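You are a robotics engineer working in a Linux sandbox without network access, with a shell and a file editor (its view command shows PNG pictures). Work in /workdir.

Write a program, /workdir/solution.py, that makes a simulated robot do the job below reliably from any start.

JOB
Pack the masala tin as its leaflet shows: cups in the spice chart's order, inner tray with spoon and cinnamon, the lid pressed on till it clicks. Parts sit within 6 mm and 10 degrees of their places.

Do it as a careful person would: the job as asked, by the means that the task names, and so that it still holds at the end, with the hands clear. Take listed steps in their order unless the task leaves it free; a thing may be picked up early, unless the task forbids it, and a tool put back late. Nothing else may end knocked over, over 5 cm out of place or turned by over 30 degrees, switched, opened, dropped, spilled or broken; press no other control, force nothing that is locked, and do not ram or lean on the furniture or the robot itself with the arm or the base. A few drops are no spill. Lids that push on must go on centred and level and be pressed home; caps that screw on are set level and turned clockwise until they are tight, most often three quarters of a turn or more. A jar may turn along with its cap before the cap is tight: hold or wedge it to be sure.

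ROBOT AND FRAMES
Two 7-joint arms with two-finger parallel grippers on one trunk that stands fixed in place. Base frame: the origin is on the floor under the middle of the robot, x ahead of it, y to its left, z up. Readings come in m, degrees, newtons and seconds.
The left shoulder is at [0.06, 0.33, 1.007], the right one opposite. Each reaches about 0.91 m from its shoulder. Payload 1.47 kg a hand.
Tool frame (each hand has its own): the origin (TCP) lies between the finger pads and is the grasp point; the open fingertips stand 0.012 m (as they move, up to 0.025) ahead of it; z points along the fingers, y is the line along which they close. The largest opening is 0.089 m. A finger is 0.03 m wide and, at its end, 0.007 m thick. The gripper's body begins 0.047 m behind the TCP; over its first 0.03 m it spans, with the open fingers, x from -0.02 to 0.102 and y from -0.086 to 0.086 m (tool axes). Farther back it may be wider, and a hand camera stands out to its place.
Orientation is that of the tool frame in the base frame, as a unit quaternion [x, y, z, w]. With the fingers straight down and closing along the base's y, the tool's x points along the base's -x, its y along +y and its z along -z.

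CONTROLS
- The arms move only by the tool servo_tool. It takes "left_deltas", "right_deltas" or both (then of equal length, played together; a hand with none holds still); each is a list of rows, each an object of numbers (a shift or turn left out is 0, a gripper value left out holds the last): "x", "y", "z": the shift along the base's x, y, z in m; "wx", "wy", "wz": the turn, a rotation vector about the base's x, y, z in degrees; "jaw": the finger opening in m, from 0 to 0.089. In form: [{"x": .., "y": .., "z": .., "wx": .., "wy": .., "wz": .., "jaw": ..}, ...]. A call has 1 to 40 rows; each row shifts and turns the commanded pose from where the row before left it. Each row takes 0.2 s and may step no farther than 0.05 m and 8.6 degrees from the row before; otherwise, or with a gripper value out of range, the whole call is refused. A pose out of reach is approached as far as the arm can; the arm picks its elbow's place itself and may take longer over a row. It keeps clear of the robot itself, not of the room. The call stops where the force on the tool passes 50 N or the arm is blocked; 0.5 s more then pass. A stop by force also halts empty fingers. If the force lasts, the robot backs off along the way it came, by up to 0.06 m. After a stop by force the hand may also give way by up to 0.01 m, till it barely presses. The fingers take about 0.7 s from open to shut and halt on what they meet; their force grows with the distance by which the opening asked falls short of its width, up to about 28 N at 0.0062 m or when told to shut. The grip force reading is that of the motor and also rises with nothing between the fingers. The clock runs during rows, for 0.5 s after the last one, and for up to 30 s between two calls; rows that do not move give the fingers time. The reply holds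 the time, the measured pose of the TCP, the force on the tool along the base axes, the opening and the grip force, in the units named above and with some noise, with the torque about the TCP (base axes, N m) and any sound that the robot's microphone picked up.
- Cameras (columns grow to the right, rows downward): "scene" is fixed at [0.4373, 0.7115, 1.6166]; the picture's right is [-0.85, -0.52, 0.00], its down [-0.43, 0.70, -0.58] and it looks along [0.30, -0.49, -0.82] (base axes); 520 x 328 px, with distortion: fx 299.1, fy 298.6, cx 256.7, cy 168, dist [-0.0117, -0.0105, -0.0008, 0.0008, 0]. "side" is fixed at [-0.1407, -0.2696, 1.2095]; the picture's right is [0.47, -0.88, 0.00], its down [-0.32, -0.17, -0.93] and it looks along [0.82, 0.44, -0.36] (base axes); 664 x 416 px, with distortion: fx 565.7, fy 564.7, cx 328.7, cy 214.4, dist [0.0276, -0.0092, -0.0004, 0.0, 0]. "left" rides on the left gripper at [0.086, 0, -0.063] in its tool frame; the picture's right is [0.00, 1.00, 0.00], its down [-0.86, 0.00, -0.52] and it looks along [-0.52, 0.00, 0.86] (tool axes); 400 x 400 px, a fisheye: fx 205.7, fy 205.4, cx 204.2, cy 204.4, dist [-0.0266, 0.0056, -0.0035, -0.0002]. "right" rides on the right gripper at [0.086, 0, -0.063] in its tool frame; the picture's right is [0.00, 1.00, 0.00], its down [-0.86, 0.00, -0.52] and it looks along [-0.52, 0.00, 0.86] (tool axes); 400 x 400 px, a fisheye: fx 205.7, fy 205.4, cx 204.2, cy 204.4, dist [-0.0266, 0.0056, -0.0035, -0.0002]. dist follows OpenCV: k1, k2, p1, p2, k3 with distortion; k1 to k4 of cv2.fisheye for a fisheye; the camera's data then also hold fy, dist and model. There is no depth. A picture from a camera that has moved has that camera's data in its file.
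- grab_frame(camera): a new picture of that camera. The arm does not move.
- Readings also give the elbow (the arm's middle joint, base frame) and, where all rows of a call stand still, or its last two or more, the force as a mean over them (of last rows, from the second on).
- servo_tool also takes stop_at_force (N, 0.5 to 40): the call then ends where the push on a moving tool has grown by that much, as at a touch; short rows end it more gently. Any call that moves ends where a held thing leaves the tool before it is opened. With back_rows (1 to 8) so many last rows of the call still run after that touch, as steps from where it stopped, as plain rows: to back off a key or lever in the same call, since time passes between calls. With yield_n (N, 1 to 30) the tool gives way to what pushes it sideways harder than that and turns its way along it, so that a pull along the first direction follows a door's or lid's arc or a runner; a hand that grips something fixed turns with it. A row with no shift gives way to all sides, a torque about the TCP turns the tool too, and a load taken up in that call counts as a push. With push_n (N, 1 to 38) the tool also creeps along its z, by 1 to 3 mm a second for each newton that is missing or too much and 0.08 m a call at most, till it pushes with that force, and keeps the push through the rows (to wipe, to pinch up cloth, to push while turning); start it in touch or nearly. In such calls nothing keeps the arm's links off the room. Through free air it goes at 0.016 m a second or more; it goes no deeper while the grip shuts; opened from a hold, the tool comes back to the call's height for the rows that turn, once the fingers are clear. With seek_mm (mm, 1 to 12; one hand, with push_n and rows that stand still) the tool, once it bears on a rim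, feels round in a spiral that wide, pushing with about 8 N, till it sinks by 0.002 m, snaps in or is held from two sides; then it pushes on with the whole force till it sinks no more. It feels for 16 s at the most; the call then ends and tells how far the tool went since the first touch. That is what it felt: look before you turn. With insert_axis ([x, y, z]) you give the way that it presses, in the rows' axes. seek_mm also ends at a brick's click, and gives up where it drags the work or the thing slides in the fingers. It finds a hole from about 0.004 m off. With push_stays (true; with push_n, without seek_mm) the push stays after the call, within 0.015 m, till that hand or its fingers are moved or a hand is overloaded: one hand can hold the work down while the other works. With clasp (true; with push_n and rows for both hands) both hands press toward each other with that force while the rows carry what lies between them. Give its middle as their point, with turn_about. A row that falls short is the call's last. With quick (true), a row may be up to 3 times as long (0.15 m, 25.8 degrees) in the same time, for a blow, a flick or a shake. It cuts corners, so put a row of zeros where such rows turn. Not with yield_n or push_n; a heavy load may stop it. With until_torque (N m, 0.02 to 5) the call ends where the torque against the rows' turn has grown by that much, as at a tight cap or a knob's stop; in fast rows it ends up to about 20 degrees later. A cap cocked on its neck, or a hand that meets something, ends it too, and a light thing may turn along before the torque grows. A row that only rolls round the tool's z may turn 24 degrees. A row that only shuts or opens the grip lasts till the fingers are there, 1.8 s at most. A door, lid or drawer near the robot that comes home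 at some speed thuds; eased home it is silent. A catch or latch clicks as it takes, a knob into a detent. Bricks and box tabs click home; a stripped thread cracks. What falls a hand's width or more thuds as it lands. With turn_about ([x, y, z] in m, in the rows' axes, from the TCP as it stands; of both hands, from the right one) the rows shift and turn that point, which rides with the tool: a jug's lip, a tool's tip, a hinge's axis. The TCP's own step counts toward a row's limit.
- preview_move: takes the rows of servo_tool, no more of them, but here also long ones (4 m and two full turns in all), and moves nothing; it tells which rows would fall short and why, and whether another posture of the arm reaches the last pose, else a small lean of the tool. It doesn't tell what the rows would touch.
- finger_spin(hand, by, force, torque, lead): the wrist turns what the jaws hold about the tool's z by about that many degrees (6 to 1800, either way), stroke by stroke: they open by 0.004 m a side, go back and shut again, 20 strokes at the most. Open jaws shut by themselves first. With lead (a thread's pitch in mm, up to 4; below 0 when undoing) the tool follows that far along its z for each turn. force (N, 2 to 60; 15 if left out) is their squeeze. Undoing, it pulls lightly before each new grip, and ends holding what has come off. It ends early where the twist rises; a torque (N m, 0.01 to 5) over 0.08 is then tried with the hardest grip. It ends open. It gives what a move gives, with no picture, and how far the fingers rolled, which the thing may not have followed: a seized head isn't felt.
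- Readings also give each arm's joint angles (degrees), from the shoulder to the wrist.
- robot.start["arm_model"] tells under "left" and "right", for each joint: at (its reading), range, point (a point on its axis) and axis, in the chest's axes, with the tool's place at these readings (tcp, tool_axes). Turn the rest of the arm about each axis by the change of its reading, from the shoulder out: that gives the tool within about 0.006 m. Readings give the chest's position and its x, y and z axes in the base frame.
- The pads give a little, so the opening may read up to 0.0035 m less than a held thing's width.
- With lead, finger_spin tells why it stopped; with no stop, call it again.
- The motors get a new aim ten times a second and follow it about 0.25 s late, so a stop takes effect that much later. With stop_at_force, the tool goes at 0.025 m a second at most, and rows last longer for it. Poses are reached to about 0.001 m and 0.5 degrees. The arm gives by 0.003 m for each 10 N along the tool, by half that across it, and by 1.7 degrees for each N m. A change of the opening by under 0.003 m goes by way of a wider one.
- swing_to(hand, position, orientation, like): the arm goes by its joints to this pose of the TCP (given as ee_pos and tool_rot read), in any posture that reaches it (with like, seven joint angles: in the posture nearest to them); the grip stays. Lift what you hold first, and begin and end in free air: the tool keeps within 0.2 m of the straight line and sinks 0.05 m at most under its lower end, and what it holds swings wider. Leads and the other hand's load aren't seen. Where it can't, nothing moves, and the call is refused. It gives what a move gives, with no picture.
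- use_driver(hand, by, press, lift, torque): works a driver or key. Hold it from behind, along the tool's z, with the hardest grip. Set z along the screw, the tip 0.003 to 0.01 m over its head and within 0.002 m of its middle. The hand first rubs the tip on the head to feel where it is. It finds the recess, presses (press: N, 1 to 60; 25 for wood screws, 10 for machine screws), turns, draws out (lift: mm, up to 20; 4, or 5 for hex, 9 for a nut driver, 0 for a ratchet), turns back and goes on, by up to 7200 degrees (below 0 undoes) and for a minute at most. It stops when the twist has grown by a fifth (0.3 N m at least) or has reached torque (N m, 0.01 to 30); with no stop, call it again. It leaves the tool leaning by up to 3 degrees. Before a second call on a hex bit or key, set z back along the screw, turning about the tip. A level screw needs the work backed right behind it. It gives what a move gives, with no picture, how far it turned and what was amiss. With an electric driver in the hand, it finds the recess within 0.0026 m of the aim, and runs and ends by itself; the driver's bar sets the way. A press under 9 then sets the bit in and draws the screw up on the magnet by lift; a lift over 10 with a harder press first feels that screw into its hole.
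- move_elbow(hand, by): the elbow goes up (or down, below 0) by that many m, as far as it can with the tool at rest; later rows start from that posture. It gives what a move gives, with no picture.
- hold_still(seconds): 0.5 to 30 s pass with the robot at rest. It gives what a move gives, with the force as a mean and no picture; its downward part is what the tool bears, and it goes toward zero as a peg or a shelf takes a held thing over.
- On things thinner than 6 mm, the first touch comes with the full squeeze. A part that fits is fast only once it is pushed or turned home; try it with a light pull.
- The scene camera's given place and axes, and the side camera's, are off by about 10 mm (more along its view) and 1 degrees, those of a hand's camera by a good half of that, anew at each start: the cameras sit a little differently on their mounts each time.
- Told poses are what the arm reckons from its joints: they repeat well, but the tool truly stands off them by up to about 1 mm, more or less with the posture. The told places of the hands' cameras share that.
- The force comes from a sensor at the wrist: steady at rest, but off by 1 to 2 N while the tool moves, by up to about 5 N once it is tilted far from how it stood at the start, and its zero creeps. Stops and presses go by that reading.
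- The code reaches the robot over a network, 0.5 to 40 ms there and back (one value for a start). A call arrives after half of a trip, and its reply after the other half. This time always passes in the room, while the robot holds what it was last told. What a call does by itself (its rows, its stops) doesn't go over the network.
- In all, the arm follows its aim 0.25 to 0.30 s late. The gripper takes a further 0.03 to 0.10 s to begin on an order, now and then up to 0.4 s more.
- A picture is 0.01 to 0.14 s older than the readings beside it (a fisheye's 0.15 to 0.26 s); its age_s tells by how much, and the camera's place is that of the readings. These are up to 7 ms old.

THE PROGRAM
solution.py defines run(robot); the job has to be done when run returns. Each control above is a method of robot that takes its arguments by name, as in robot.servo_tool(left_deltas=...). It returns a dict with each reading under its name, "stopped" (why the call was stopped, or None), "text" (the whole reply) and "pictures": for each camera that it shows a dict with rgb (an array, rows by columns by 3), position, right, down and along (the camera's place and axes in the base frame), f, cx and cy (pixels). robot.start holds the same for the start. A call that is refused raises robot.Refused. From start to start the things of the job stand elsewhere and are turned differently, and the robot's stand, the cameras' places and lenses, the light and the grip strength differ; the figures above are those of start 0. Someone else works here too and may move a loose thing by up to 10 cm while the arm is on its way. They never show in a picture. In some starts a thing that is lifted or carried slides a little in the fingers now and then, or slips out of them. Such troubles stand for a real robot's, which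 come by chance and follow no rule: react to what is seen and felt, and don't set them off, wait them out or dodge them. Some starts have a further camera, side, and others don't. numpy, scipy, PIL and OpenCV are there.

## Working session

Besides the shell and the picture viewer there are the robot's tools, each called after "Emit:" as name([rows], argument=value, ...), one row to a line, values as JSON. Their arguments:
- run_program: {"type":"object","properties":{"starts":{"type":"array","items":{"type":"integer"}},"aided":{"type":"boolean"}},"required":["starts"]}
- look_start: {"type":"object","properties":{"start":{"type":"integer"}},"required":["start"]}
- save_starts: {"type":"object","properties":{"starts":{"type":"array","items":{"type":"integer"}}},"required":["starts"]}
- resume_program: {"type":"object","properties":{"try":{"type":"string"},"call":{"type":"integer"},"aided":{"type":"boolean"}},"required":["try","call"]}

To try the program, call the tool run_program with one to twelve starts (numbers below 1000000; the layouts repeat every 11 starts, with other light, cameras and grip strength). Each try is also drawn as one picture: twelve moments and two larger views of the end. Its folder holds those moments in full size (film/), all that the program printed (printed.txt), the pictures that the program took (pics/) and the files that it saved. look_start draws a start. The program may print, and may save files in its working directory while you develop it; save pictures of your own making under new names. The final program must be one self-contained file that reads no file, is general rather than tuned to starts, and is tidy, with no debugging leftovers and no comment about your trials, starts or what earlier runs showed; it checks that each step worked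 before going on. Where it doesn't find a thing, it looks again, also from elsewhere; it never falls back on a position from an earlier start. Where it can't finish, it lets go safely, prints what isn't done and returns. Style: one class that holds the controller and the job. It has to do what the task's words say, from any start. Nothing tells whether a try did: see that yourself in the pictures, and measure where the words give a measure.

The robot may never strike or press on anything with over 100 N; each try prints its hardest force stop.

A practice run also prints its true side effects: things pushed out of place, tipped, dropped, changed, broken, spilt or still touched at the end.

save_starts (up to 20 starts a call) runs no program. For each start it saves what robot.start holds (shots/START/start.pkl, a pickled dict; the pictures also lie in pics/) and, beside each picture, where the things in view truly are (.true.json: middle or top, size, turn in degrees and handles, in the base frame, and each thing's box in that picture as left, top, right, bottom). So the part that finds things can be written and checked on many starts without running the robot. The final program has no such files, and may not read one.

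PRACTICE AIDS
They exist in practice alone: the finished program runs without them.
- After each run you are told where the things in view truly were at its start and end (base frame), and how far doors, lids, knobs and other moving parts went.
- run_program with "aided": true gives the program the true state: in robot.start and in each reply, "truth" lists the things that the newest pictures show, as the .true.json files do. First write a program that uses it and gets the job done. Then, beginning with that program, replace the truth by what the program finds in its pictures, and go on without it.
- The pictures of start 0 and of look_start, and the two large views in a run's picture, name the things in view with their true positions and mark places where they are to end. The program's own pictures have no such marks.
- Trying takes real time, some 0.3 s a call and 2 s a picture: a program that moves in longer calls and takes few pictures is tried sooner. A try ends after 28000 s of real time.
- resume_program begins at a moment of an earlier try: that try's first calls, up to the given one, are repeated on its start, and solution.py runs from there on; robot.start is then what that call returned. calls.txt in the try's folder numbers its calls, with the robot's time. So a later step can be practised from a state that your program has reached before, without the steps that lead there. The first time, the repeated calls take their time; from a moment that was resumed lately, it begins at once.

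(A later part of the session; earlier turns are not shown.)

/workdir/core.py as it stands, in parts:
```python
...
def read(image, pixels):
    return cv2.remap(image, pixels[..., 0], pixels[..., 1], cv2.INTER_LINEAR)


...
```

```bash
cd /workdir && sed -n 408,600p job.py; sed -n 310,328p core.py; cat meas.py
```

```text
                self.rise()
        raise RuntimeError(f'there is no room to put the {hold.name} down')

    def roll_over(self, tilt):
        """Sets the held thing down with the tool leaning so that it falls the right way up. It is then to be found anew."""
        hold = self.held
        hold.offset += [0, 0, PARTS[hold.name].height / 2] @ (tool_axes(0, hold.tilt) - tool_axes(0, tilt))
        hold.tilt = tilt
        self.put_down()
        del self.things[hold.name]
        self.park()

    def relay(self, name):
        """Moves a part that the left hand cannot pack from where it lies. What has overturned is righted on the way."""
        plans = [plan for plan in (self.plan_grip(hand, name, packing=False) for hand in SHOULDERS) if plan]
        if not plans:
            raise RuntimeError(f'neither hand can grip the {name}')
        self.pick(min(plans, key=lambda plan: plan.cost))
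        if name == 'spoon' and self.held.by_ends:
            self.roll_over(62)
        elif name == TOPPLED and not self.held.by_ends and self.held.tilt < 26:
            middle = self.foot() + [0, 0, PARTS[name].height / 2]
            self.roll_over(-22 if shows_base(self.look(), middle, bearing(self.pose()[1][:, 0])) else 70)
        else:
            self.put_down()

    def draw_tin(self):
        """Draws the tin by the inside of its near wall to the nearest free spot at which all places are in reach."""
        tin, gap = self.things['tin'], 0.03
        shifts = square(0.14, 0.01).reshape(-1, 2)
        shifts = shifts[(shifts[:, 0] < -0.4 * np.abs(shifts[:, 1])) & (tin.xy[0] + shifts[:, 0] > TABLE_X[0] + 0.1)]
        cost = length(shifts) + 5 * np.maximum(PARTS['tin'].radius + 0.01 - self.room_at(tin.xy + shifts, 'tin'), 0)
        for shift, tilt in itertools.product(shifts[np.argsort(cost)], range(0, 31, 6)):
            yaw = bearing(-shift)
            tool = tool_axes(yaw, tilt)
            tcp = at_height(tin.xy - 0.075 * heading(yaw), TIN_RIM - 0.006) - tool @ lower_corners(gap)
            if in_reach('left', tcp + [0, 0, 0.025], tool, 0.005) and self.can_pack(self.undone(), 0.012, shift):
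                break
        else:
            raise RuntimeError('the tin stands out of reach')
        self.use('left')
        self.go(tcp + [0, 0, 0.025], tool, gap)
        tin.lost = True
        if self.move(tcp, tool, 0.003, touch=4) < 0.002:
            self.move(tcp + at_height(shift - 0.01 * heading(yaw), 0.0), tool, 0.004, touch=20)
            self.move(self.pose()[0] + at_height(0.006 * heading(yaw), 0.0), tool)
        self.rise()

    def slide_cup(self, name):
        """Shifts a cup in the tin to its place with the fingertips on its rim, as they have no room round it."""
        xy, gap, lift = self.things[name].xy, 0.039, [0, 0, CARRY - CUP_RIMS]
        shift, poses = at_height(self.roomiest(name) - xy, 0.0), []
        for tilt, yaw in itertools.product(range(10, 31, 4), range(-90, 91, 15)):
            tool = tool_axes(yaw, tilt)
            tcp = at_height(xy - 0.01 * heading(yaw), CUP_RIMS) - tool @ lower_corners(gap)
            if all(in_reach('left', end + lift, tool, 0.005) for end in (tcp, tcp + shift)):
                room = min(self.clearance(name, TIN_FLOOR, end, tool, gap) for end in (tcp, tcp + shift))
                poses.append((tilt + 0.05 * abs(yaw) + 6000 * max(0.004 - room, 0), tcp, tool))
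        if not poses:
            raise RuntimeError(f'the {name} is out of reach')
        _, tcp, tool = min(poses, key=lambda pose: pose[0])
        self.use('left')
        self.go(tcp + lift, tool, gap)
        if self.move(tcp + [0, 0, 0.002], tool, 0.004, touch=4) < 0.002:
            drag = [{'x': shift[0] / 10, 'y': shift[1] / 10}] * 10
            self.play([{}] * 3 + drag + [{}] * 2, push_n=3, insert_axis=[0, 0, -1])
        self.rise()

    def lower_cup(self, yaw):
        """Lowers a cup between the others, until it stands or the fingers are just above their rims."""
        hold, xy = self.held, self.roomiest(self.held.name)
        inward = xy + 0.1 * (self.things['tin'].xy - xy)
        self.go(*pose_for(hold, inward, CARRY, yaw))
        if self.move(*pose_for(hold, inward, CUP_RIMS + 0.007, yaw), 0.005, touch=4) > 0.003:
            return False
        self.move(*pose_for(hold, xy, CUP_RIMS + 0.006, yaw), 0.003)
        tcp, tool = pose_for(hold, xy, TIN_FLOOR, yaw)
        if self.other_cups(hold.name) and self.clearance(hold.name, TIN_FLOOR, tcp, tool, hold.width + 0.007) < 0.001:
            tcp[2] = CUP_RIMS + 0.001 + corner_drop(hold.tilt) - finger_length(self.gap()) * tool[2, 2]
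        self.move(tcp, tool, 0.003, touch=4)
        return self.foot()[2] < CUP_RIMS - 0.01

    def lower_flat(self, yaw):
        """Lowers the tray, the cinnamon, the spoon or the lid until it rests."""
        hold, seat = self.held, PARTS[self.held.name].seat
        xy = self.goal(hold.name)[0]
        self.go(*pose_for(hold, xy, CARRY, yaw))
        self.move(*pose_for(hold, xy, seat - 0.003, yaw), 0.002, touch=4)
        return self.foot()[2] < seat + 0.005

    def press_lid(self):
        """Presses the lid straight down, harder each time, until it clicks."""
        for force in (20, 28, 35):
            self.play([{}] * 10, push_n=force, insert_axis=[0, 0, -1])
            if self.clicked:
                return True
        return False

    def approach(self, yaw):
        """Carries the held part as near its place as leaves the tin's rim in sight. Tells if the tin is still there."""
        hold, tin = self.held, self.things['tin'].xy
        for back in (0.045, 0.07) if hold.name in ('tray', 'lid') else (0.0, 0.08):
            self.go(*pose_for(hold, self.goal(hold.name)[0] - back * heading(yaw), CARRY, yaw))
            middle = see_tin(self.look(), tin)
            if middle is not None and length(middle - tin) < 0.004:
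                return True
        return False

    def put_in(self):
        """Carries the held part to the tin and sets it in its place."""
        name, yaw = self.held.name, self.packing_yaw(self.held)
        if yaw is None:
            raise InterruptedError(f'the place of the {name} is out of reach')
        if not self.approach(yaw):
            raise InterruptedError('the tin is not where it was')
        down = self.lower_cup(yaw) if name in CUPS else self.lower_flat(yaw)
        if not down or (name == 'lid' and not self.press_lid()):
            raise InterruptedError(f'the {name} does not go in')
        self.release(PARTS[name].seat, yaw)

    def check(self, name):
        """Looks at how a part has come to lie in the tin; it counts as lost unless it is seen there."""
        self.things[name].lost = True
        self.inspect()

    # ------------------------------------------------------------ the job

    def advance(self, name):
        """Does the next thing that brings a part nearer to its place."""
        if self.held:
            self.put_down()
            return self.inspect()
        if TOPPLED in self.things and self.search(TOPPLED):
            return self.relay(TOPPLED)
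        for wanted in ('tin', name):
            if wanted not in self.things or self.things[wanted].lost:
                return self.find(wanted)
        if not self.can_pack(self.undone(), 0.005):
            return self.draw_tin()
        thing = self.things[name]
        plan = self.plan_grip('left', name, packing=True) if thing.upright else None
        if thing.base == TIN_FLOOR and (not plan or plan.room < 0.001 or length(thing.xy - self.goal(name)[0]) < 0.02):
            self.slide_cup(name)
        elif plan:
            self.pick(plan)
            self.put_in()
        else:
            return self.relay(name)
        self.tries[name] += 1
        if not self.clicked:
            self.check(name)

    def undone(self):
        return [name for name in STEPS if not self.is_packed(name)]

    def pack(self):
        self.survey()
        self.find('tin')
        moves = dict.fromkeys(STEPS, 0)
        while self.undone():
            name = self.undone()[0]
            moves[name] += 1
            if moves[name] > 20:
                raise RuntimeError(f'the {name} cannot be brought to its place')
            try:
                self.advance(name)
            except InterruptedError as mishap:
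                print(f'Taking it up anew: {mishap}.')

    def withdraw(self):
        """Sets down what is still held and takes the hand away."""
        for step in ([self.put_down] if self.held else []) + [self.park]:
            try:
                step()
            except (InterruptedError, RuntimeError, self.robot.Refused) as trouble:
                print(f'While withdrawing: {trouble}.')

    def work(self):
        try:
            self.pack()
            print('The tin is packed and its lid has clicked.')
        except (InterruptedError, RuntimeError, self.robot.Refused) as trouble:
            print(f'Stopped: {trouble}. Not in place: {", ".join(self.undone())}.')
        self.withdraw()


def run(robot):
    TinPacker(robot).work()


def fit_ring(view, xy, z, radius, reach, stretch, kind='rim'):
    """The edge of this kind within reach of a level circle; its radius may be off by stretch."""
    channel, order, gain, outset = EDGES[kind]
    normals = heading(np.arange(0, 360, 4))
    modes = np.column_stack([normals, np.ones(len(normals))])
    step = pixel_size(view, at_height(xy, z)) / 3
    circle, rows = np.r_[xy, radius + outset], np.arange(len(normals))
    for shift, grow in ((reach, stretch), (4 * step, min(stretch, 3 * step))):
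        middle = int((1.42 * shift + grow) / step) + 14
        across = np.arange(-middle, middle + 1) * step
        pixels = project(view, at_height(circle[:2] + normals[:, None] * (circle[2] + across)[None, :, None], z))
        free = is_free(view, pixels)
        response = gain * gaussian_filter1d(read(getattr(view, channel), pixels), 3.0, axis=1, order=order) * free
        tries = np.stack(np.meshgrid(*(np.linspace(-span, span, 2 * int(np.clip(span / step / 2, 3, 12)) + 1)
                                       for span in (shift, shift, grow))), -1).reshape(-1, 3)
        columns = np.rint(tries @ modes.T / step).astype(int) + middle
        scores = np.tanh(response)[rows, columns].mean(1)
import sys,numpy as np
# per line: start, then mm: tin salt turmeric mustard chilli cardamom clove coriander tray(+yaw) spoon(+yaw) cinnamon(+yaw) lid
for l in sys.stdin:
    v=list(map(float,l.split())); k=int(v[0]); p=np.array(v[1:17]).reshape(8,2); tin=p[0]
    e=[np.hypot(*(p[1]-tin))]+[np.hypot(*(q-tin-57.5*np.array([np.cos(np.radians(a)),np.sin(np.radians(a))]))) for q,a in zip(p[2:],(0,60,120,180,-120,-60))]
    f=np.array(v[17:26]).reshape(3,3); g=[np.hypot(*(q[:2]-tin-[0,o])) for q,o in zip(f,(0,42,-42))]
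    print(k,'cups max %.1f'%max(e),'tray/spoon/cinnamon',np.round(g,1),'yaw max %.0f'%np.abs(f[:,2]+90).max(),'lid %.1f'%np.hypot(*(np.array(v[26:28])-tin)))
```

```bash
cd /workdir && python - <<'E'
s=open('job.py').read()
s=s.replace('"""Sets the held thing down with the tool leaning so that it falls the right way up. It is then to be found anew."""','"""Sets the held thing down with the tool leaning so that it falls the right way up, to be found anew."""')
open('job.py','w').write(s)
E
cat core.py job.py > solution.py; awk 'length>120 {print FILENAME": "FNR": "length}' solution.py; python -m pyflakes solution.py 2>&1 | head; python - <<'E'
import ast,re
s=open('/workdir/solution.py').read()
t=ast.parse(s)
names=set()
for n in ast.walk(t):
    if isinstance(n,(ast.FunctionDef,ast.ClassDef)): names.add(n.name)
for n in t.body:
    if isinstance(n,ast.Assign):
        for x in ast.walk(n.targets[0]):
            if isinstance(x,ast.Name): names.add(x.id)
for n in sorted(names):
    if len(re.findall(r'\b'+n+r'\b',s))<2: print('unused',n)
E
md5sum solution.py; grep -n "open(\|pickle\|savefig\|imwrite\|truth" solution.py; diff <(cat core_v4.py job_v4.py) solution.py
```

```text
python3.13: No module named pyflakes
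unused __init__
8d5c67ad65a1d32a84d8a818f3201895  solution.py
44a45
> TOPPLED = 'toppled cup'
54c55
<     cinnamon=SimpleNamespace(radius=0.039, height=0.012, seat=CUP_RIMS + 0.003,
---
>     cinnamon=SimpleNamespace(radius=0.039, height=0.012, seat=CUP_RIMS + 0.003, ring=None,
56c57
<     spoon=SimpleNamespace(radius=0.039, height=0.011, seat=CUP_RIMS + 0.003,
---
>     spoon=SimpleNamespace(radius=0.039, height=0.011, seat=CUP_RIMS + 0.003, ring=None,
59a61,64
> PARTS[TOPPLED] = SimpleNamespace(radius=0.033, height=0.055, seat=TABLE, ring=None,
>                                  width=0.0545, opening=0.08, hold=0.013, repeat=180)
> # Width, opening and hold for what may also be gripped by its ends.
> BY_ENDS = {'spoon': (0.076, OPEN, 0.001), TOPPLED: (0.036, 0.062, 0.018)}
65a71
> MIRRORED_WOOD = (-0.4, 0.1, 0.17)
147,148c153,155
<     """Points all over the gripper and its camera, in tool axes."""
<     boxes = gripper_boxes(gap) + [((0.02, 0.102), (-0.04, 0.04), (-0.077, -0.047))]
---
>     """Points all over the gripper, its camera and the wrist, in tool axes."""
>     boxes = gripper_boxes(gap) + [((0.02, 0.102), (-0.04, 0.04), (-0.077, -0.047)),
>                                   ((-0.04, 0.04), (-0.04, 0.04), (-0.16, -0.09))]
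166,167c173,174
<     part, by_ends = PARTS[name], name == 'spoon' and 45 < abs(twist) < 135
<     width, opening, height = (0.076, OPEN, 0.001) if by_ends else (part.width, part.opening, part.hold)
---
>     part, by_ends = PARTS[name], name in BY_ENDS and 45 < abs(twist) < 135
>     width, opening, height = BY_ENDS[name] if by_ends else (part.width, part.opening, part.hold)
382a390,416
> def see_toppled(view):
>     """Cups that lie on their side on the table: grey patches, streaked along their axis and cut off at both ends."""
>     z, found = TABLE + 0.048, []
>     grid, step, pixels = top_view(view, z, 1.0)
>     apart = length(square(0.034, step))
>     core, inner, around = (mask / mask.sum() for mask in (apart < 0.014, apart < 0.021, np.abs(apart - 0.031) < 0.003))
>     contrast = correlate(read(view.grey, pixels), inner - around) * (correlate(is_free(view, pixels), inner) > 0.99)
>     by_x, by_y = np.gradient(cv2.GaussianBlur(read(view.bright, pixels), (0, 0), 0.001 / step))
>     streaks = np.dstack([correlate(by_y ** 2 - by_x ** 2, core), correlate(-2 * by_x * by_y, core)])
>     lines = np.dstack(np.meshgrid([-0.011, 0.011, -0.025, 0.025], np.linspace(-0.012, 0.012, 9)))
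>     for index in peaks(contrast * on_table(grid), 0.33, 0.03 / step, 6):
>         xy, yaw = grid[index], bearing(streaks[index]) / 2
>         grey = np.median(read(view.grey, project(view, at_height(xy + turned(lines, yaw), z))), axis=0)
>         fit = SimpleNamespace(xy=xy, score=np.min(grey[:2] - grey[2:]), seen=1.0)
>         if fit.score > 0.28 and slant(view, xy, z) < 0.9:
>             found.append(sighting(view, TOPPLED, TABLE, fit, yaw))
>     return found
> 
> 
> def shows_base(view, middle, yaw):
>     """Whether the end of a toppled cup that faces this way is its base, which mirrors the wood, and not its mouth."""
>     along, across = np.meshgrid(np.arange(0.013, 0.028, 0.0005), np.linspace(-0.012, 0.012, 13))
>     lines = at_height(middle[:2] + turned(np.dstack([along, across]), yaw), middle[2])
>     misfit = length((np.median(read(view.colour, project(view, lines)), axis=0) - MIRRORED_WOOD) / (0.4, 0.06, 0.08))
>     return np.sum(misfit < 1.4) > 4
> 
> 
628a663
>         """Takes the hand aside. An arm whose posture has drifted is straightened, or its elbow would swing wide."""
630a666,667
>         if np.abs(np.subtract(self.reply[self.hand + '_joint angles'], ELBOW_UP)).max() > 15:
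>             self.straighten(self.hand)
657c694
<             if self.held.name not in STICKS:
---
>             if part.ring:
660c697
<             top = part.height if self.held.name in STICKS else part.ring[0]
---
>             top = part.ring[0] if part.ring else part.height
709a747,748
>         if name == TOPPLED:
>             return next((cup for cup in see_toppled(view) if self.room_at(cup.xy[None], name)[0] > 0.01), None)
735c774
<         """Looks for a thing from above where it last was, then from all over the table at two heights."""
---
>         """Looks for a thing from above where it last was, then from all over the table. Tells whether it is found."""
747,748c786,793
<                 return
<         raise RuntimeError(f'the {name} is nowhere to be seen')
---
>                 return True
>         self.things.pop(name, None)
>         return False
> 
>     def find(self, name):
>         """Searches for a thing. A cup that stands nowhere may lie on its side."""
>         if not self.search(name) and not (name in CUPS and self.search(TOPPLED)):
>             raise RuntimeError(f'the {name} is nowhere to be seen')
868,869c913,914
<         straight, by_ends, plans = ahead(hand, thing.xy), not thing.upright and thing.base == TABLE, []
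<         if name == 'tray':
---
>         straight, overturned, plans = ahead(hand, thing.xy), not thing.upright and thing.base == TABLE, []
>         if name in ('tray', TOPPLED):
872c917
<             yaws = thing.yaw + np.array([0, 180]) + 90 * by_ends
---
>             yaws = thing.yaw + np.array([0, 180]) + 90 * overturned
876c921
<             for tilt in PACKING_TILTS if packing else range(-14 * by_ends, 47, 2):
---
>             for tilt in PACKING_TILTS if packing else range(22 if name == TOPPLED else -14 * overturned, 47, 2):
881,882c926,927
<                     plans.append(SimpleNamespace(hand=hand, yaw=yaw, hold=hold, room=room,
<                                                  cost=tilt + 0.05 * abs(yaw - straight) + 3000 * max(0.006 - room, 0)))
---
>                     cost = tilt + 0.05 * abs(yaw - straight) + 3000 * max(0.006 - room, 0) + 10 * hold.by_ends
>                     plans.append(SimpleNamespace(hand=hand, yaw=yaw, hold=hold, room=room, cost=cost))
930,931c975,976
<         spots = (square(0.3, 0.02) + (0.6, 0.1)).reshape(-1, 2)
<         spots = spots[on_table(spots, part.radius + 0.015) & (spots[:, 1] > -0.12)]
---
>         spots = (square(0.4, 0.02) + (0.6, 0.3)).reshape(-1, 2)
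>         spots = spots[on_table(spots, part.radius + 0.015) & (spots[:, 1] > -0.11)]
940c985,986
<             if room[index] > part.radius + 0.008 and can_work(self.hand, hold, xy, TABLE, yaw):
---
>             if (room[index] > part.radius + 0.008 and can_work(self.hand, hold, xy, TABLE, yaw)
>                     and self.clearance(hold.name, TABLE, *pose_for(hold, xy, TABLE, yaw), hold.width + 0.007) > 0.003):
947a994,1002
>     def roll_over(self, tilt):
>         """Sets the held thing down with the tool leaning so that it falls the right way up, to be found anew."""
>         hold = self.held
>         hold.offset += [0, 0, PARTS[hold.name].height / 2] @ (tool_axes(0, hold.tilt) - tool_axes(0, tilt))
>         hold.tilt = tilt
>         self.put_down()
>         del self.things[hold.name]
>         self.park()
> 
949c1004
<         """Moves a part that the left hand cannot pack from where it lies. An overturned spoon is rolled on the way."""
---
>         """Moves a part that the left hand cannot pack from where it lies. What has overturned is righted on the way."""
954,960c1009,1015
<         if not self.held.by_ends:
<             return self.put_down()
<         self.held.tilt = 62
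<         self.put_down()
<         self.things[name].lost = True
<         self.park()
<         self.straighten(self.hand)
---
>         if name == 'spoon' and self.held.by_ends:
>             self.roll_over(62)
>         elif name == TOPPLED and not self.held.by_ends and self.held.tilt < 26:
>             middle = self.foot() + [0, 0, PARTS[name].height / 2]
>             self.roll_over(-22 if shows_base(self.look(), middle, bearing(self.pose()[1][:, 0])) else 70)
>         else:
>             self.put_down()
1067a1123,1124
>         if TOPPLED in self.things and self.search(TOPPLED):
>             return self.relay(TOPPLED)
1070c1127
<                 return self.search(wanted)
---
>                 return self.find(wanted)
1091c1148
<         self.search('tin')
---
>         self.find('tin')
```

Emit:
run_program(starts=[66,67,68,69,70,71,72,73,74,75,76], aided=false)

```text
start 66: the program ran to its end; ended at 529 s after 259 calls; force stops 0; side effects: none; picture: runs/034_start66/film.png
truly, at the start (base frame, m): masala tin middle [0.706, 0.155, 0.771], turned -97.0 degrees; salt cup middle [0.578, -0.148, 0.758], turned -80.0 degrees; turmeric cup middle [0.582, 0.409, 0.758], turned -75.0 degrees; mustard seed cup middle [0.595, 0.323, 0.758], turned -72.0 degrees; chilli powder cup middle [0.613, -0.006, 0.758], turned -87.0 degrees; cardamom cup middle [0.558, 0.54, 0.758], turned -63.0 degrees; clove cup middle [0.573, -0.233, 0.758], turned -73.0 degrees; coriander seed cup middle [0.735, 0.549, 0.758], turned -84.0 degrees; inner tray middle [0.758, 0.388, 0.749], turned -97.0 degrees; spice spoon middle [0.73, -0.221, 0.745], turned -116.0 degrees; cinnamon stick middle [0.598, -0.315, 0.746], turned -114.0 degrees; masala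 tin lid middle [0.772, -0.073, 0.759], turned -91.0 degrees
truly, at the end (base frame, m): masala tin middle [0.706, 0.155, 0.771], turned -97.0 degrees; salt cup middle [0.706, 0.155, 0.762], turned -50.0 degrees; turmeric cup middle [0.764, 0.154, 0.762], turned -81.0 degrees; mustard seed cup middle [0.735, 0.204, 0.762], turned 20.0 degrees; chilli powder cup middle [0.678, 0.206, 0.762], turned -115.0 degrees; cardamom cup middle [0.649, 0.154, 0.762], turned -85.0 degrees; clove cup middle [0.676, 0.104, 0.762], turned 37.0 degrees; coriander seed cup middle [0.736, 0.105, 0.762], turned -168.0 degrees; inner tray middle [0.707, 0.156, 0.789], turned -89.0 degrees; spice spoon middle [0.706, 0.198, 0.788], turned -88.0 degrees; cinnamon stick middle [0.706, 0.115, 0.789], turned -89.0 degrees; masala tin lid middle [0.706, 0.155, 0.81], turned -74.0 degrees
Taking it up anew: the mustard slipped out of the fingers.
Taking it up anew: the coriander slipped out of the fingers.
The tin is packed and its lid has clicked.

start 67: the program ran to its end; ended at 495 s after 245 calls; force stops 0; side effects: none; picture: runs/034_start67/film.png
truly, at the start (base frame, m): masala tin middle [0.702, 0.152, 0.771], turned -83.0 degrees; salt cup middle [0.583, -0.11, 0.758], turned -105.0 degrees; turmeric cup middle [0.611, 0.403, 0.758], turned -102.0 degrees; mustard seed cup middle [0.56, 0.318, 0.758], turned -100.0 degrees; chilli powder cup middle [0.601, -0.007, 0.758], turned -105.0 degrees; cardamom cup middle [0.602, 0.516, 0.758], turned -78.0 degrees; clove cup middle [0.564, -0.241, 0.758], turned -98.0 degrees; coriander seed cup middle [0.758, 0.531, 0.758], turned -107.0 degrees; inner tray middle [0.789, 0.377, 0.749], turned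 -79.0 degrees; spice spoon middle [0.73, -0.234, 0.745], turned -103.0 degrees; cinnamon stick middle [0.75, -0.306, 0.746], turned -105.0 degrees; masala tin lid middle [0.777, -0.083, 0.759], turned -94.0 degrees
truly, at the end (base frame, m): masala tin middle [0.702, 0.152, 0.771], turned -83.0 degrees; salt cup middle [0.702, 0.15, 0.762], turned -85.0 degrees; turmeric cup middle [0.758, 0.15, 0.762], turned -106.0 degrees; mustard seed cup middle [0.73, 0.201, 0.762], turned -48.0 degrees; chilli powder cup middle [0.672, 0.201, 0.762], turned -132.0 degrees; cardamom cup middle [0.644, 0.15, 0.762], turned -100.0 degrees; clove cup middle [0.671, 0.101, 0.762], turned 16.0 degrees; coriander seed cup middle [0.728, 0.1, 0.762], turned 178.0 degrees; inner tray middle [0.701, 0.153, 0.789], turned -90.0 degrees; spice spoon middle [0.701, 0.193, 0.788], turned -90.0 degrees; cinnamon stick middle [0.701, 0.109, 0.789], turned -90.0 degrees; masala tin lid middle [0.702, 0.152, 0.81], turned -75.0 degrees
Taking it up anew: the mustard lies otherwise than planned for.
Taking it up anew: the mustard lies otherwise than planned for.
The tin is packed and its lid has clicked.

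start 68: the program ran to its end; ended at 533 s after 254 calls; force stops 0; side effects: none; picture: runs/034_start68/film.png
truly, at the start (base frame, m): masala tin middle [0.754, 0.169, 0.771], turned -89.0 degrees; salt cup middle [0.65, -0.109, 0.758], turned -111.0 degrees; turmeric cup middle [0.581, 0.429, 0.758], turned -73.0 degrees; mustard seed cup middle [0.55, 0.339, 0.758], turned -79.0 degrees; chilli powder cup middle [0.598, 0.061, 0.758], turned -59.0 degrees; cardamom cup middle [0.602, 0.552, 0.758], turned -114.0 degrees; clove cup middle [0.565, -0.202, 0.758], turned -98.0 degrees; coriander seed cup middle [0.692, 0.519, 0.758], turned -80.0 degrees; inner tray middle [0.742, 0.363, 0.749], turned -90.0 degrees; spice spoon middle [0.655, -0.221, 0.745], turned -119.0 degrees; cinnamon stick middle [0.63, -0.303, 0.746], turned -83.0 degrees; masala tin lid middle [0.802, -0.074, 0.759], turned -86.0 degrees
truly, at the end (base frame, m): masala tin middle [0.754, 0.169, 0.771], turned -89.0 degrees; salt cup middle [0.754, 0.169, 0.762], turned -84.0 degrees; turmeric cup middle [0.812, 0.169, 0.762], turned -82.0 degrees; mustard seed cup middle [0.783, 0.219, 0.762], turned -19.0 degrees; chilli powder cup middle [0.726, 0.219, 0.762], turned -95.0 degrees; cardamom cup middle [0.696, 0.17, 0.762], turned -141.0 degrees; clove cup middle [0.724, 0.12, 0.762], turned 15.0 degrees; coriander seed cup middle [0.782, 0.121, 0.762], turned -160.0 degrees; inner tray middle [0.754, 0.17, 0.789], turned -90.0 degrees; spice spoon middle [0.753, 0.211, 0.788], turned -90.0 degrees; cinnamon stick middle [0.754, 0.128, 0.789], turned -90.0 degrees; masala tin lid middle [0.754, 0.169, 0.81], turned -57.0 degrees
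The tin is packed and its lid has clicked.

start 69: the program ran to its end; ended at 526 s after 257 calls; force stops 0; side effects: none; picture: runs/034_start69/film.png
truly, at the start (base frame, m): masala tin middle [0.747, 0.14, 0.771], turned -101.0 degrees; salt cup middle [0.585, -0.143, 0.758], turned -104.0 degrees; turmeric cup middle [0.595, 0.422, 0.758], turned -109.0 degrees; mustard seed cup middle [0.579, 0.223, 0.758], turned -99.0 degrees; chilli powder cup middle [0.614, -0.034, 0.758], turned -91.0 degrees; cardamom cup middle [0.575, 0.52, 0.758], turned -90.0 degrees; clove cup middle [0.614, -0.267, 0.758], turned -58.0 degrees; coriander seed cup middle [0.813, 0.498, 0.758], turned -103.0 degrees; inner tray middle [0.767, 0.353, 0.749], turned -93.0 degrees; spice spoon middle [0.747, -0.223, 0.745], turned -82.0 degrees; cinnamon stick middle [0.723, -0.324, 0.746], turned -84.0 degrees; masala tin lid middle [0.785, -0.087, 0.759], turned -90.0 degrees
truly, at the end (base frame, m): masala tin middle [0.748, 0.139, 0.771], turned -101.0 degrees; salt cup middle [0.747, 0.138, 0.762], turned -86.0 degrees; turmeric cup middle [0.805, 0.139, 0.762], turned -117.0 degrees; mustard seed cup middle [0.775, 0.19, 0.762], turned -24.0 degrees; chilli powder cup middle [0.718, 0.19, 0.762], turned -118.0 degrees; cardamom cup middle [0.689, 0.138, 0.762], turned -106.0 degrees; clove cup middle [0.718, 0.089, 0.762], turned 62.0 degrees; coriander seed cup middle [0.776, 0.089, 0.762], turned -172.0 degrees; inner tray middle [0.749, 0.138, 0.789], turned -91.0 degrees; spice spoon middle [0.748, 0.18, 0.788], turned -91.0 degrees; cinnamon stick middle [0.747, 0.095, 0.789], turned -90.0 degrees; masala tin lid middle [0.748,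 0.139, 0.81], turned -63.0 degrees; masala leaflet middle [0.991, 0.351, 0.873], turned -88.0 degrees
The tin is packed and its lid has clicked.

start 70: the program ran to its end; ended at 511 s after 248 calls; force stops 0; side effects: none; picture: runs/034_start70/film.png
truly, at the start (base frame, m): masala tin middle [0.688, 0.145, 0.771], turned -77.0 degrees; salt cup middle [0.594, -0.14, 0.758], turned -69.0 degrees; turmeric cup middle [0.578, 0.389, 0.758], turned -91.0 degrees; mustard seed cup middle [0.562, 0.306, 0.758], turned -90.0 degrees; chilli powder cup middle [0.574, -0.035, 0.758], turned -77.0 degrees; cardamom cup middle [0.558, 0.501, 0.758], turned -112.0 degrees; clove cup middle [0.599, -0.269, 0.758], turned -68.0 degrees; coriander seed cup middle [0.656, 0.561, 0.758], turned -111.0 degrees; inner tray middle [0.755, 0.377, 0.749], turned -91.0 degrees; spice spoon middle [0.73, -0.23, 0.745], turned -92.0 degrees; cinnamon stick middle [0.757, -0.316, 0.746], turned -101.0 degrees; masala tin lid middle [0.761, -0.091, 0.759], turned -88.0 degrees
truly, at the end (base frame, m): masala tin middle [0.681, 0.167, 0.771], turned -81.0 degrees; salt cup middle [0.681, 0.165, 0.762], turned -50.0 degrees; turmeric cup middle [0.74, 0.161, 0.762], turned -103.0 degrees; mustard seed cup middle [0.712, 0.215, 0.762], turned -49.0 degrees; chilli powder cup middle [0.655, 0.217, 0.762], turned -77.0 degrees; cardamom cup middle [0.623, 0.167, 0.762], turned -135.0 degrees; clove cup middle [0.65, 0.117, 0.762], turned 47.0 degrees; coriander seed cup middle [0.707, 0.114, 0.762], turned 163.0 degrees; inner tray middle [0.682, 0.166, 0.789], turned -92.0 degrees; spice spoon middle [0.683, 0.207, 0.788], turned -91.0 degrees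; cinnamon stick middle [0.68, 0.123, 0.789], turned -91.0 degrees; masala tin lid middle [0.681, 0.167, 0.81], turned -77.0 degrees
Taking it up anew: the fingers missed the chilli.
The tin is packed and its lid has clicked.

start 71: the program ran to its end; ended at 502 s after 247 calls; force stops 0; side effects: none; picture: runs/034_start71/film.png
truly, at the start (base frame, m): masala tin middle [0.728, 0.147, 0.771], turned -81.0 degrees; salt cup middle [0.563, -0.144, 0.758], turned -102.0 degrees; turmeric cup middle [0.597, 0.422, 0.758], turned -90.0 degrees; mustard seed cup middle [0.567, 0.228, 0.758], turned -88.0 degrees; chilli powder cup middle [0.593, -0.065, 0.758], turned -89.0 degrees; cardamom cup middle [0.59, 0.556, 0.758], turned -65.0 degrees; clove cup middle [0.577, -0.232, 0.758], turned -89.0 degrees; coriander seed cup middle [0.766, 0.575, 0.758], turned -75.0 degrees; inner tray middle [0.771, 0.376, 0.749], turned -79.0 degrees; spice spoon middle [0.741, -0.218, 0.745], turned -93.0 degrees; cinnamon stick middle [0.688, -0.329, 0.746], turned -86.0 degrees; masala tin lid middle [0.747, -0.075, 0.759], turned -83.0 degrees
truly, at the end (base frame, m): masala tin middle [0.73, 0.147, 0.771], turned -81.0 degrees; salt cup middle [0.732, 0.145, 0.762], turned -76.0 degrees; turmeric cup middle [0.788, 0.147, 0.762], turned -103.0 degrees; mustard seed cup middle [0.758, 0.197, 0.762], turned -12.0 degrees; chilli powder cup middle [0.702, 0.196, 0.762], turned -97.0 degrees; cardamom cup middle [0.672, 0.147, 0.762], turned -91.0 degrees; clove cup middle [0.702, 0.099, 0.762], turned 25.0 degrees; coriander seed cup middle [0.76, 0.097, 0.762], turned -156.0 degrees; inner tray middle [0.73, 0.148, 0.789], turned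 -89.0 degrees; spice spoon middle [0.728, 0.189, 0.788], turned -89.0 degrees; cinnamon stick middle [0.73, 0.107, 0.789], turned -88.0 degrees; masala tin lid middle [0.73, 0.147, 0.81], turned -68.0 degrees
Taking it up anew: the fingers met something on the way to the cardamom.
The tin is packed and its lid has clicked.

start 72: the program ran to its end; ended at 495 s after 238 calls; force stops 0; side effects: none; picture: runs/034_start72/film.png
truly, at the start (base frame, m): masala tin middle [0.69, 0.134, 0.771], turned -73.0 degrees; salt cup middle [0.594, -0.125, 0.758], turned -105.0 degrees; turmeric cup middle [0.633, 0.415, 0.758], turned -100.0 degrees; mustard seed cup middle [0.555, 0.303, 0.758], turned -79.0 degrees; chilli powder cup middle [0.573, -0.04, 0.758], turned -81.0 degrees; cardamom cup middle [0.586, 0.555, 0.758], turned -64.0 degrees; clove cup middle [0.581, -0.249, 0.758], turned -61.0 degrees; coriander seed cup middle [0.691, 0.578, 0.758], turned -65.0 degrees; inner tray middle [0.774, 0.376, 0.749], turned -95.0 degrees; spice spoon middle [0.727, -0.233, 0.745], turned -102.0 degrees; cinnamon stick middle [0.703, -0.325, 0.746], turned -89.0 degrees; masala tin lid middle [0.775, -0.09, 0.759], turned -90.0 degrees; masala leaflet middle [1.016, 0.323, 0.873], turned -89.0 degrees
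truly, at the end (base frame, m): masala tin middle [0.69, 0.134, 0.771], turned -73.0 degrees; salt cup middle [0.689, 0.133, 0.762], turned -85.0 degrees; turmeric cup middle [0.747, 0.133, 0.762], turned -107.0 degrees; mustard seed cup middle [0.716, 0.186, 0.762], turned -12.0 degrees; chilli powder cup middle [0.661, 0.183, 0.762], turned -104.0 degrees; cardamom cup middle [0.633, 0.133, 0.762], turned -87.0 degrees; clove cup middle [0.66, 0.083, 0.762], turned 56.0 degrees; coriander seed cup middle [0.718, 0.083, 0.762], turned -146.0 degrees; inner tray middle [0.69, 0.134, 0.789], turned -90.0 degrees; spice spoon middle [0.692, 0.176, 0.788], turned -90.0 degrees; cinnamon stick middle [0.688, 0.094, 0.789], turned -89.0 degrees; masala tin lid middle [0.69, 0.134, 0.81], turned -77.0 degrees
The tin is packed and its lid has clicked.

start 73: the program ran to its end; ended at 498 s after 245 calls; force stops 0; side effects: none; picture: runs/034_start73/film.png
truly, at the start (base frame, m): masala tin middle [0.748, 0.141, 0.771], turned -82.0 degrees; salt cup middle [0.548, -0.15, 0.758], turned -83.0 degrees; turmeric cup middle [0.563, 0.407, 0.758], turned -107.0 degrees; mustard seed cup middle [0.592, 0.297, 0.758], turned -64.0 degrees; chilli powder cup middle [0.571, 0.069, 0.758], turned -86.0 degrees; cardamom cup middle [0.569, 0.513, 0.758], turned -104.0 degrees; clove cup middle [0.637, -0.138, 0.758], turned -73.0 degrees; coriander seed cup middle [0.707, 0.58, 0.758], turned -124.0 degrees; inner tray middle [0.782, 0.35, 0.749], turned -88.0 degrees; spice spoon middle [0.639, -0.234, 0.745], turned -96.0 degrees; cinnamon stick middle [0.771, -0.228, 0.746], turned -100.0 degrees; masala tin lid middle [0.795, -0.093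, 0.759], turned -88.0 degrees
truly, at the end (base frame, m): masala tin middle [0.749, 0.141, 0.771], turned -82.0 degrees; salt cup middle [0.747, 0.141, 0.762], turned -49.0 degrees; turmeric cup middle [0.806, 0.142, 0.762], turned -113.0 degrees; mustard seed cup middle [0.776, 0.191, 0.762], turned -6.0 degrees; chilli powder cup middle [0.719, 0.191, 0.762], turned -119.0 degrees; cardamom cup middle [0.689, 0.141, 0.762], turned -123.0 degrees; clove cup middle [0.718, 0.091, 0.762], turned 22.0 degrees; coriander seed cup middle [0.776, 0.089, 0.762], turned 158.0 degrees; inner tray middle [0.748, 0.142, 0.789], turned -89.0 degrees; spice spoon middle [0.747, 0.184, 0.788], turned -89.0 degrees; cinnamon stick middle [0.747, 0.1, 0.789], turned -88.0 degrees; masala tin lid middle [0.749, 0.141, 0.81], turned -59.0 degrees
The tin is packed and its lid has clicked.

start 74: the program ran to its end; ended at 488 s after 240 calls; force stops 0; side effects: none; picture: runs/034_start74/film.png
truly, at the start (base frame, m): masala tin middle [0.697, 0.125, 0.771], turned -96.0 degrees; salt cup middle [0.551, -0.108, 0.758], turned -96.0 degrees; turmeric cup middle [0.558, 0.412, 0.758], turned -105.0 degrees; mustard seed cup middle [0.598, 0.276, 0.758], turned -60.0 degrees; chilli powder cup middle [0.596, -0.021, 0.758], turned -87.0 degrees; cardamom cup middle [0.585, 0.52, 0.758], turned -89.0 degrees; clove cup middle [0.561, -0.187, 0.758], turned -80.0 degrees; coriander seed cup middle [0.705, 0.552, 0.758], turned -66.0 degrees; inner tray middle [0.78, 0.334, 0.749], turned -91.0 degrees; spice spoon middle [0.831, -0.236, 0.745], turned -54.0 degrees; cinnamon stick middle [0.689, -0.297, 0.746], turned -123.0 degrees; masala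 tin lid middle [0.74, -0.088, 0.759], turned -93.0 degrees
truly, at the end (base frame, m): masala tin middle [0.697, 0.124, 0.771], turned -95.0 degrees; salt cup middle [0.696, 0.123, 0.762], turned -73.0 degrees; turmeric cup middle [0.755, 0.123, 0.762], turned -110.0 degrees; mustard seed cup middle [0.727, 0.172, 0.762], turned 6.0 degrees; chilli powder cup middle [0.669, 0.174, 0.762], turned -113.0 degrees; cardamom cup middle [0.639, 0.124, 0.762], turned -107.0 degrees; clove cup middle [0.667, 0.074, 0.762], turned 24.0 degrees; coriander seed cup middle [0.726, 0.073, 0.762], turned -143.0 degrees; inner tray middle [0.697, 0.123, 0.789], turned -90.0 degrees; spice spoon middle [0.696, 0.165, 0.788], turned -90.0 degrees; cinnamon stick middle [0.697, 0.08, 0.789], turned -90.0 degrees; masala tin lid middle [0.697, 0.124, 0.81], turned -79.0 degrees
The tin is packed and its lid has clicked.

start 75: the program ran to its end; ended at 518 s after 255 calls; force stops 0; side effects: none; picture: runs/034_start75/film.png
truly, at the start (base frame, m): masala tin middle [0.732, 0.152, 0.771], turned -80.0 degrees; salt cup middle [0.592, -0.129, 0.758], turned -96.0 degrees; turmeric cup middle [0.588, 0.424, 0.758], turned -111.0 degrees; mustard seed cup middle [0.578, 0.282, 0.758], turned -96.0 degrees; chilli powder cup middle [0.573, -0.011, 0.758], turned -74.0 degrees; cardamom cup middle [0.579, 0.548, 0.758], turned -123.0 degrees; clove cup middle [0.621, -0.241, 0.758], turned -94.0 degrees; coriander seed cup middle [0.685, 0.52, 0.758], turned -72.0 degrees; inner tray middle [0.733, 0.359, 0.749], turned -90.0 degrees; spice spoon middle [0.752, -0.228, 0.745], turned -79.0 degrees; cinnamon stick middle [0.721, -0.296, 0.746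], turned -85.0 degrees; masala tin lid middle [0.783, -0.085, 0.759], turned -96.0 degrees
truly, at the end (base frame, m): masala tin middle [0.733, 0.152, 0.771], turned -80.0 degrees; salt cup middle [0.732, 0.15, 0.762], turned -70.0 degrees; mustard seed cup middle [0.761, 0.203, 0.762], turned -29.0 degrees; chilli powder cup middle [0.703, 0.202, 0.762], turned -99.0 degrees; cardamom cup middle [0.675, 0.151, 0.762], turned -143.0 degrees; clove cup middle [0.703, 0.103, 0.762], turned 21.0 degrees; coriander seed cup middle [0.762, 0.102, 0.762], turned -149.0 degrees; inner tray middle [0.733, 0.151, 0.789], turned -90.0 degrees; spice spoon middle [0.734, 0.192, 0.788], turned -90.0 degrees; cinnamon stick middle [0.732, 0.109, 0.789], turned -90.0 degrees; masala tin lid middle [0.733, 0.152, 0.81], turned -80.0 degrees
The tin is packed and its lid has clicked.

start 76: the program ran to its end; ended at 489 s after 238 calls; force stops 0; side effects: none; picture: runs/034_start76/film.png
truly, at the start (base frame, m): masala tin middle [0.735, 0.16, 0.771], turned -104.0 degrees; salt cup middle [0.558, -0.11, 0.758], turned -99.0 degrees; turmeric cup middle [0.591, 0.4, 0.758], turned -102.0 degrees; mustard seed cup middle [0.57, 0.3, 0.758], turned -84.0 degrees; chilli powder cup middle [0.566, 0.063, 0.758], turned -93.0 degrees; cardamom cup middle [0.573, 0.515, 0.758], turned -94.0 degrees; clove cup middle [0.548, -0.218, 0.758], turned -87.0 degrees; coriander seed cup middle [0.779, 0.538, 0.758], turned -92.0 degrees; inner tray middle [0.754, 0.387, 0.749], turned -81.0 degrees; spice spoon middle [0.725, -0.226, 0.745], turned -60.0 degrees; cinnamon stick middle [0.576, -0.307, 0.746], turned -90.0 degrees; masala tin lid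 middle [0.77, -0.076, 0.759], turned -88.0 degrees
truly, at the end (base frame, m): masala tin middle [0.736, 0.159, 0.771], turned -103.0 degrees; salt cup middle [0.736, 0.159, 0.762], turned -73.0 degrees; turmeric cup middle [0.793, 0.159, 0.762], turned -105.0 degrees; mustard seed cup middle [0.765, 0.209, 0.762], turned -18.0 degrees; chilli powder cup middle [0.707, 0.209, 0.762], turned -126.0 degrees; cardamom cup middle [0.678, 0.16, 0.762], turned -110.0 degrees; clove cup middle [0.707, 0.109, 0.762], turned 26.0 degrees; coriander seed cup middle [0.764, 0.109, 0.762], turned -167.0 degrees; inner tray middle [0.736, 0.161, 0.789], turned -90.0 degrees; spice spoon middle [0.736, 0.203, 0.788], turned -90.0 degrees; cinnamon stick middle [0.735, 0.119, 0.789], turned -90.0 degrees; masala tin lid middle [0.736, 0.159, 0.81], turned -73.0 degrees
The tin is packed and its lid has clicked.
```

```bash
cd /workdir && python meas.py <<'E'
66 706 155 706 155 764 154 735 204 678 206 649 154 676 104 736 105 707 156 -89 706 198 -88 706 115 -89 706 155
67 702 152 702 150 758 150 730 201 672 201 644 150 671 101 728 100 701 153 -90 701 193 -90 701 109 -90 702 152
68 754 169 754 169 812 169 783 219 726 219 696 170 724 120 782 121 754 170 -90 753 211 -90 754 128 -90 754 169
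69 748 139 747 138 805 139 775 190 718 190 689 138 718 89 776 89 749 138 -91 748 180 -91 747 95 -90 748 139
70 681 167 681 165 740 161 712 215 655 217 623 167 650 117 707 114 682 166 -92 683 207 -91 680 123 -91 681 167
71 730 147 732 145 788 147 758 197 702 196 672 147 702 99 760 97 730 148 -89 728 189 -89 730 107 -88 730 147
72 690 134 689 133 747 133 716 186 661 183 633 133 660 83 718 83 690 134 -90 692 176 -90 688 94 -89 690 134
73 749 141 747 141 806 142 776 191 719 191 689 141 718 91 776 89 748 142 -89 747 184 -89 747 100 -88 749 141
74 697 124 696 123 755 123 727 172 669 174 639 124 667 74 726 73 697 123 -90 696 165 -90 697 80 -90 697 124
75 733 152 732 150 790.5 152 761 203 703 202 675 151 703 103 762 102 733 151 -90 734 192 -90 732 109 -90 733 152
76 736 159 736 159 793 159 765 209 707 209 678 160 707 109 764 109 736 161 -90 736 203 -90 735 119 -90 736 159
E
ls runs/034_start75 runs/034_start75/pics | tail -60; cat runs/034_start75/printed.txt
```

```text
66 cups max 1.7 tray/spoon/cinnamon [1.4 1.  2. ] yaw max 2 lid 0.0
67 cups max 3.5 tray/spoon/cinnamon [1.4 1.4 1.4] yaw max 0 lid 0.0
68 cups max 1.9 tray/spoon/cinnamon [1. 1. 1.] yaw max 0 lid 0.0
69 cups max 2.1 tray/spoon/cinnamon [1.4 1.  2.2] yaw max 1 lid 0.0
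70 cups max 6.2 tray/spoon/cinnamon [1.4 2.8 2.2] yaw max 2 lid 0.0
71 cups max 2.8 tray/spoon/cinnamon [1. 2. 2.] yaw max 2 lid 0.0
72 cups max 3.5 tray/spoon/cinnamon [0.  2.  2.8] yaw max 1 lid 0.0
73 cups max 2.8 tray/spoon/cinnamon [1.4 2.2 2.2] yaw max 2 lid 0.0
74 cups max 2.2 tray/spoon/cinnamon [1.  1.4 2. ] yaw max 0 lid 0.0
75 cups max 2.2 tray/spoon/cinnamon [1.  2.2 1.4] yaw max 0 lid 0.0
76 cups max 1.1 tray/spoon/cinnamon [2.  2.  2.2] yaw max 0 lid 0.0
080_left.json
080_left.png
088_left.json
088_left.png
098_left.json
098_left.png
100_left.json
100_left.png
107_left.json
107_left.png
117_left.json
117_left.png
125_left.json
125_left.png
127_left.json
127_left.png
135_left.json
135_left.png
145_left.json
145_left.png
148_right.json
148_right.png
167_left.json
167_left.png
173_left.json
173_left.png
182_left.json
182_left.png
185_left.json
185_left.png
191_left.json
191_left.png
200_left.json
200_left.png
202_left.json
202_left.png
210_left.json
210_left.png
217_left.json
217_left.png
221_right.json
221_right.png
233_left.json
233_left.png
240_left.json
240_left.png
247_left.json
247_left.png
251_right.json
251_right.png
263_left.json
263_left.png
271_left.json
271_left.png
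278_left.json
278_left.png
280_left.json
280_left.png
287_left.json
287_left.png
The tin is packed and its lid has clicked.
```

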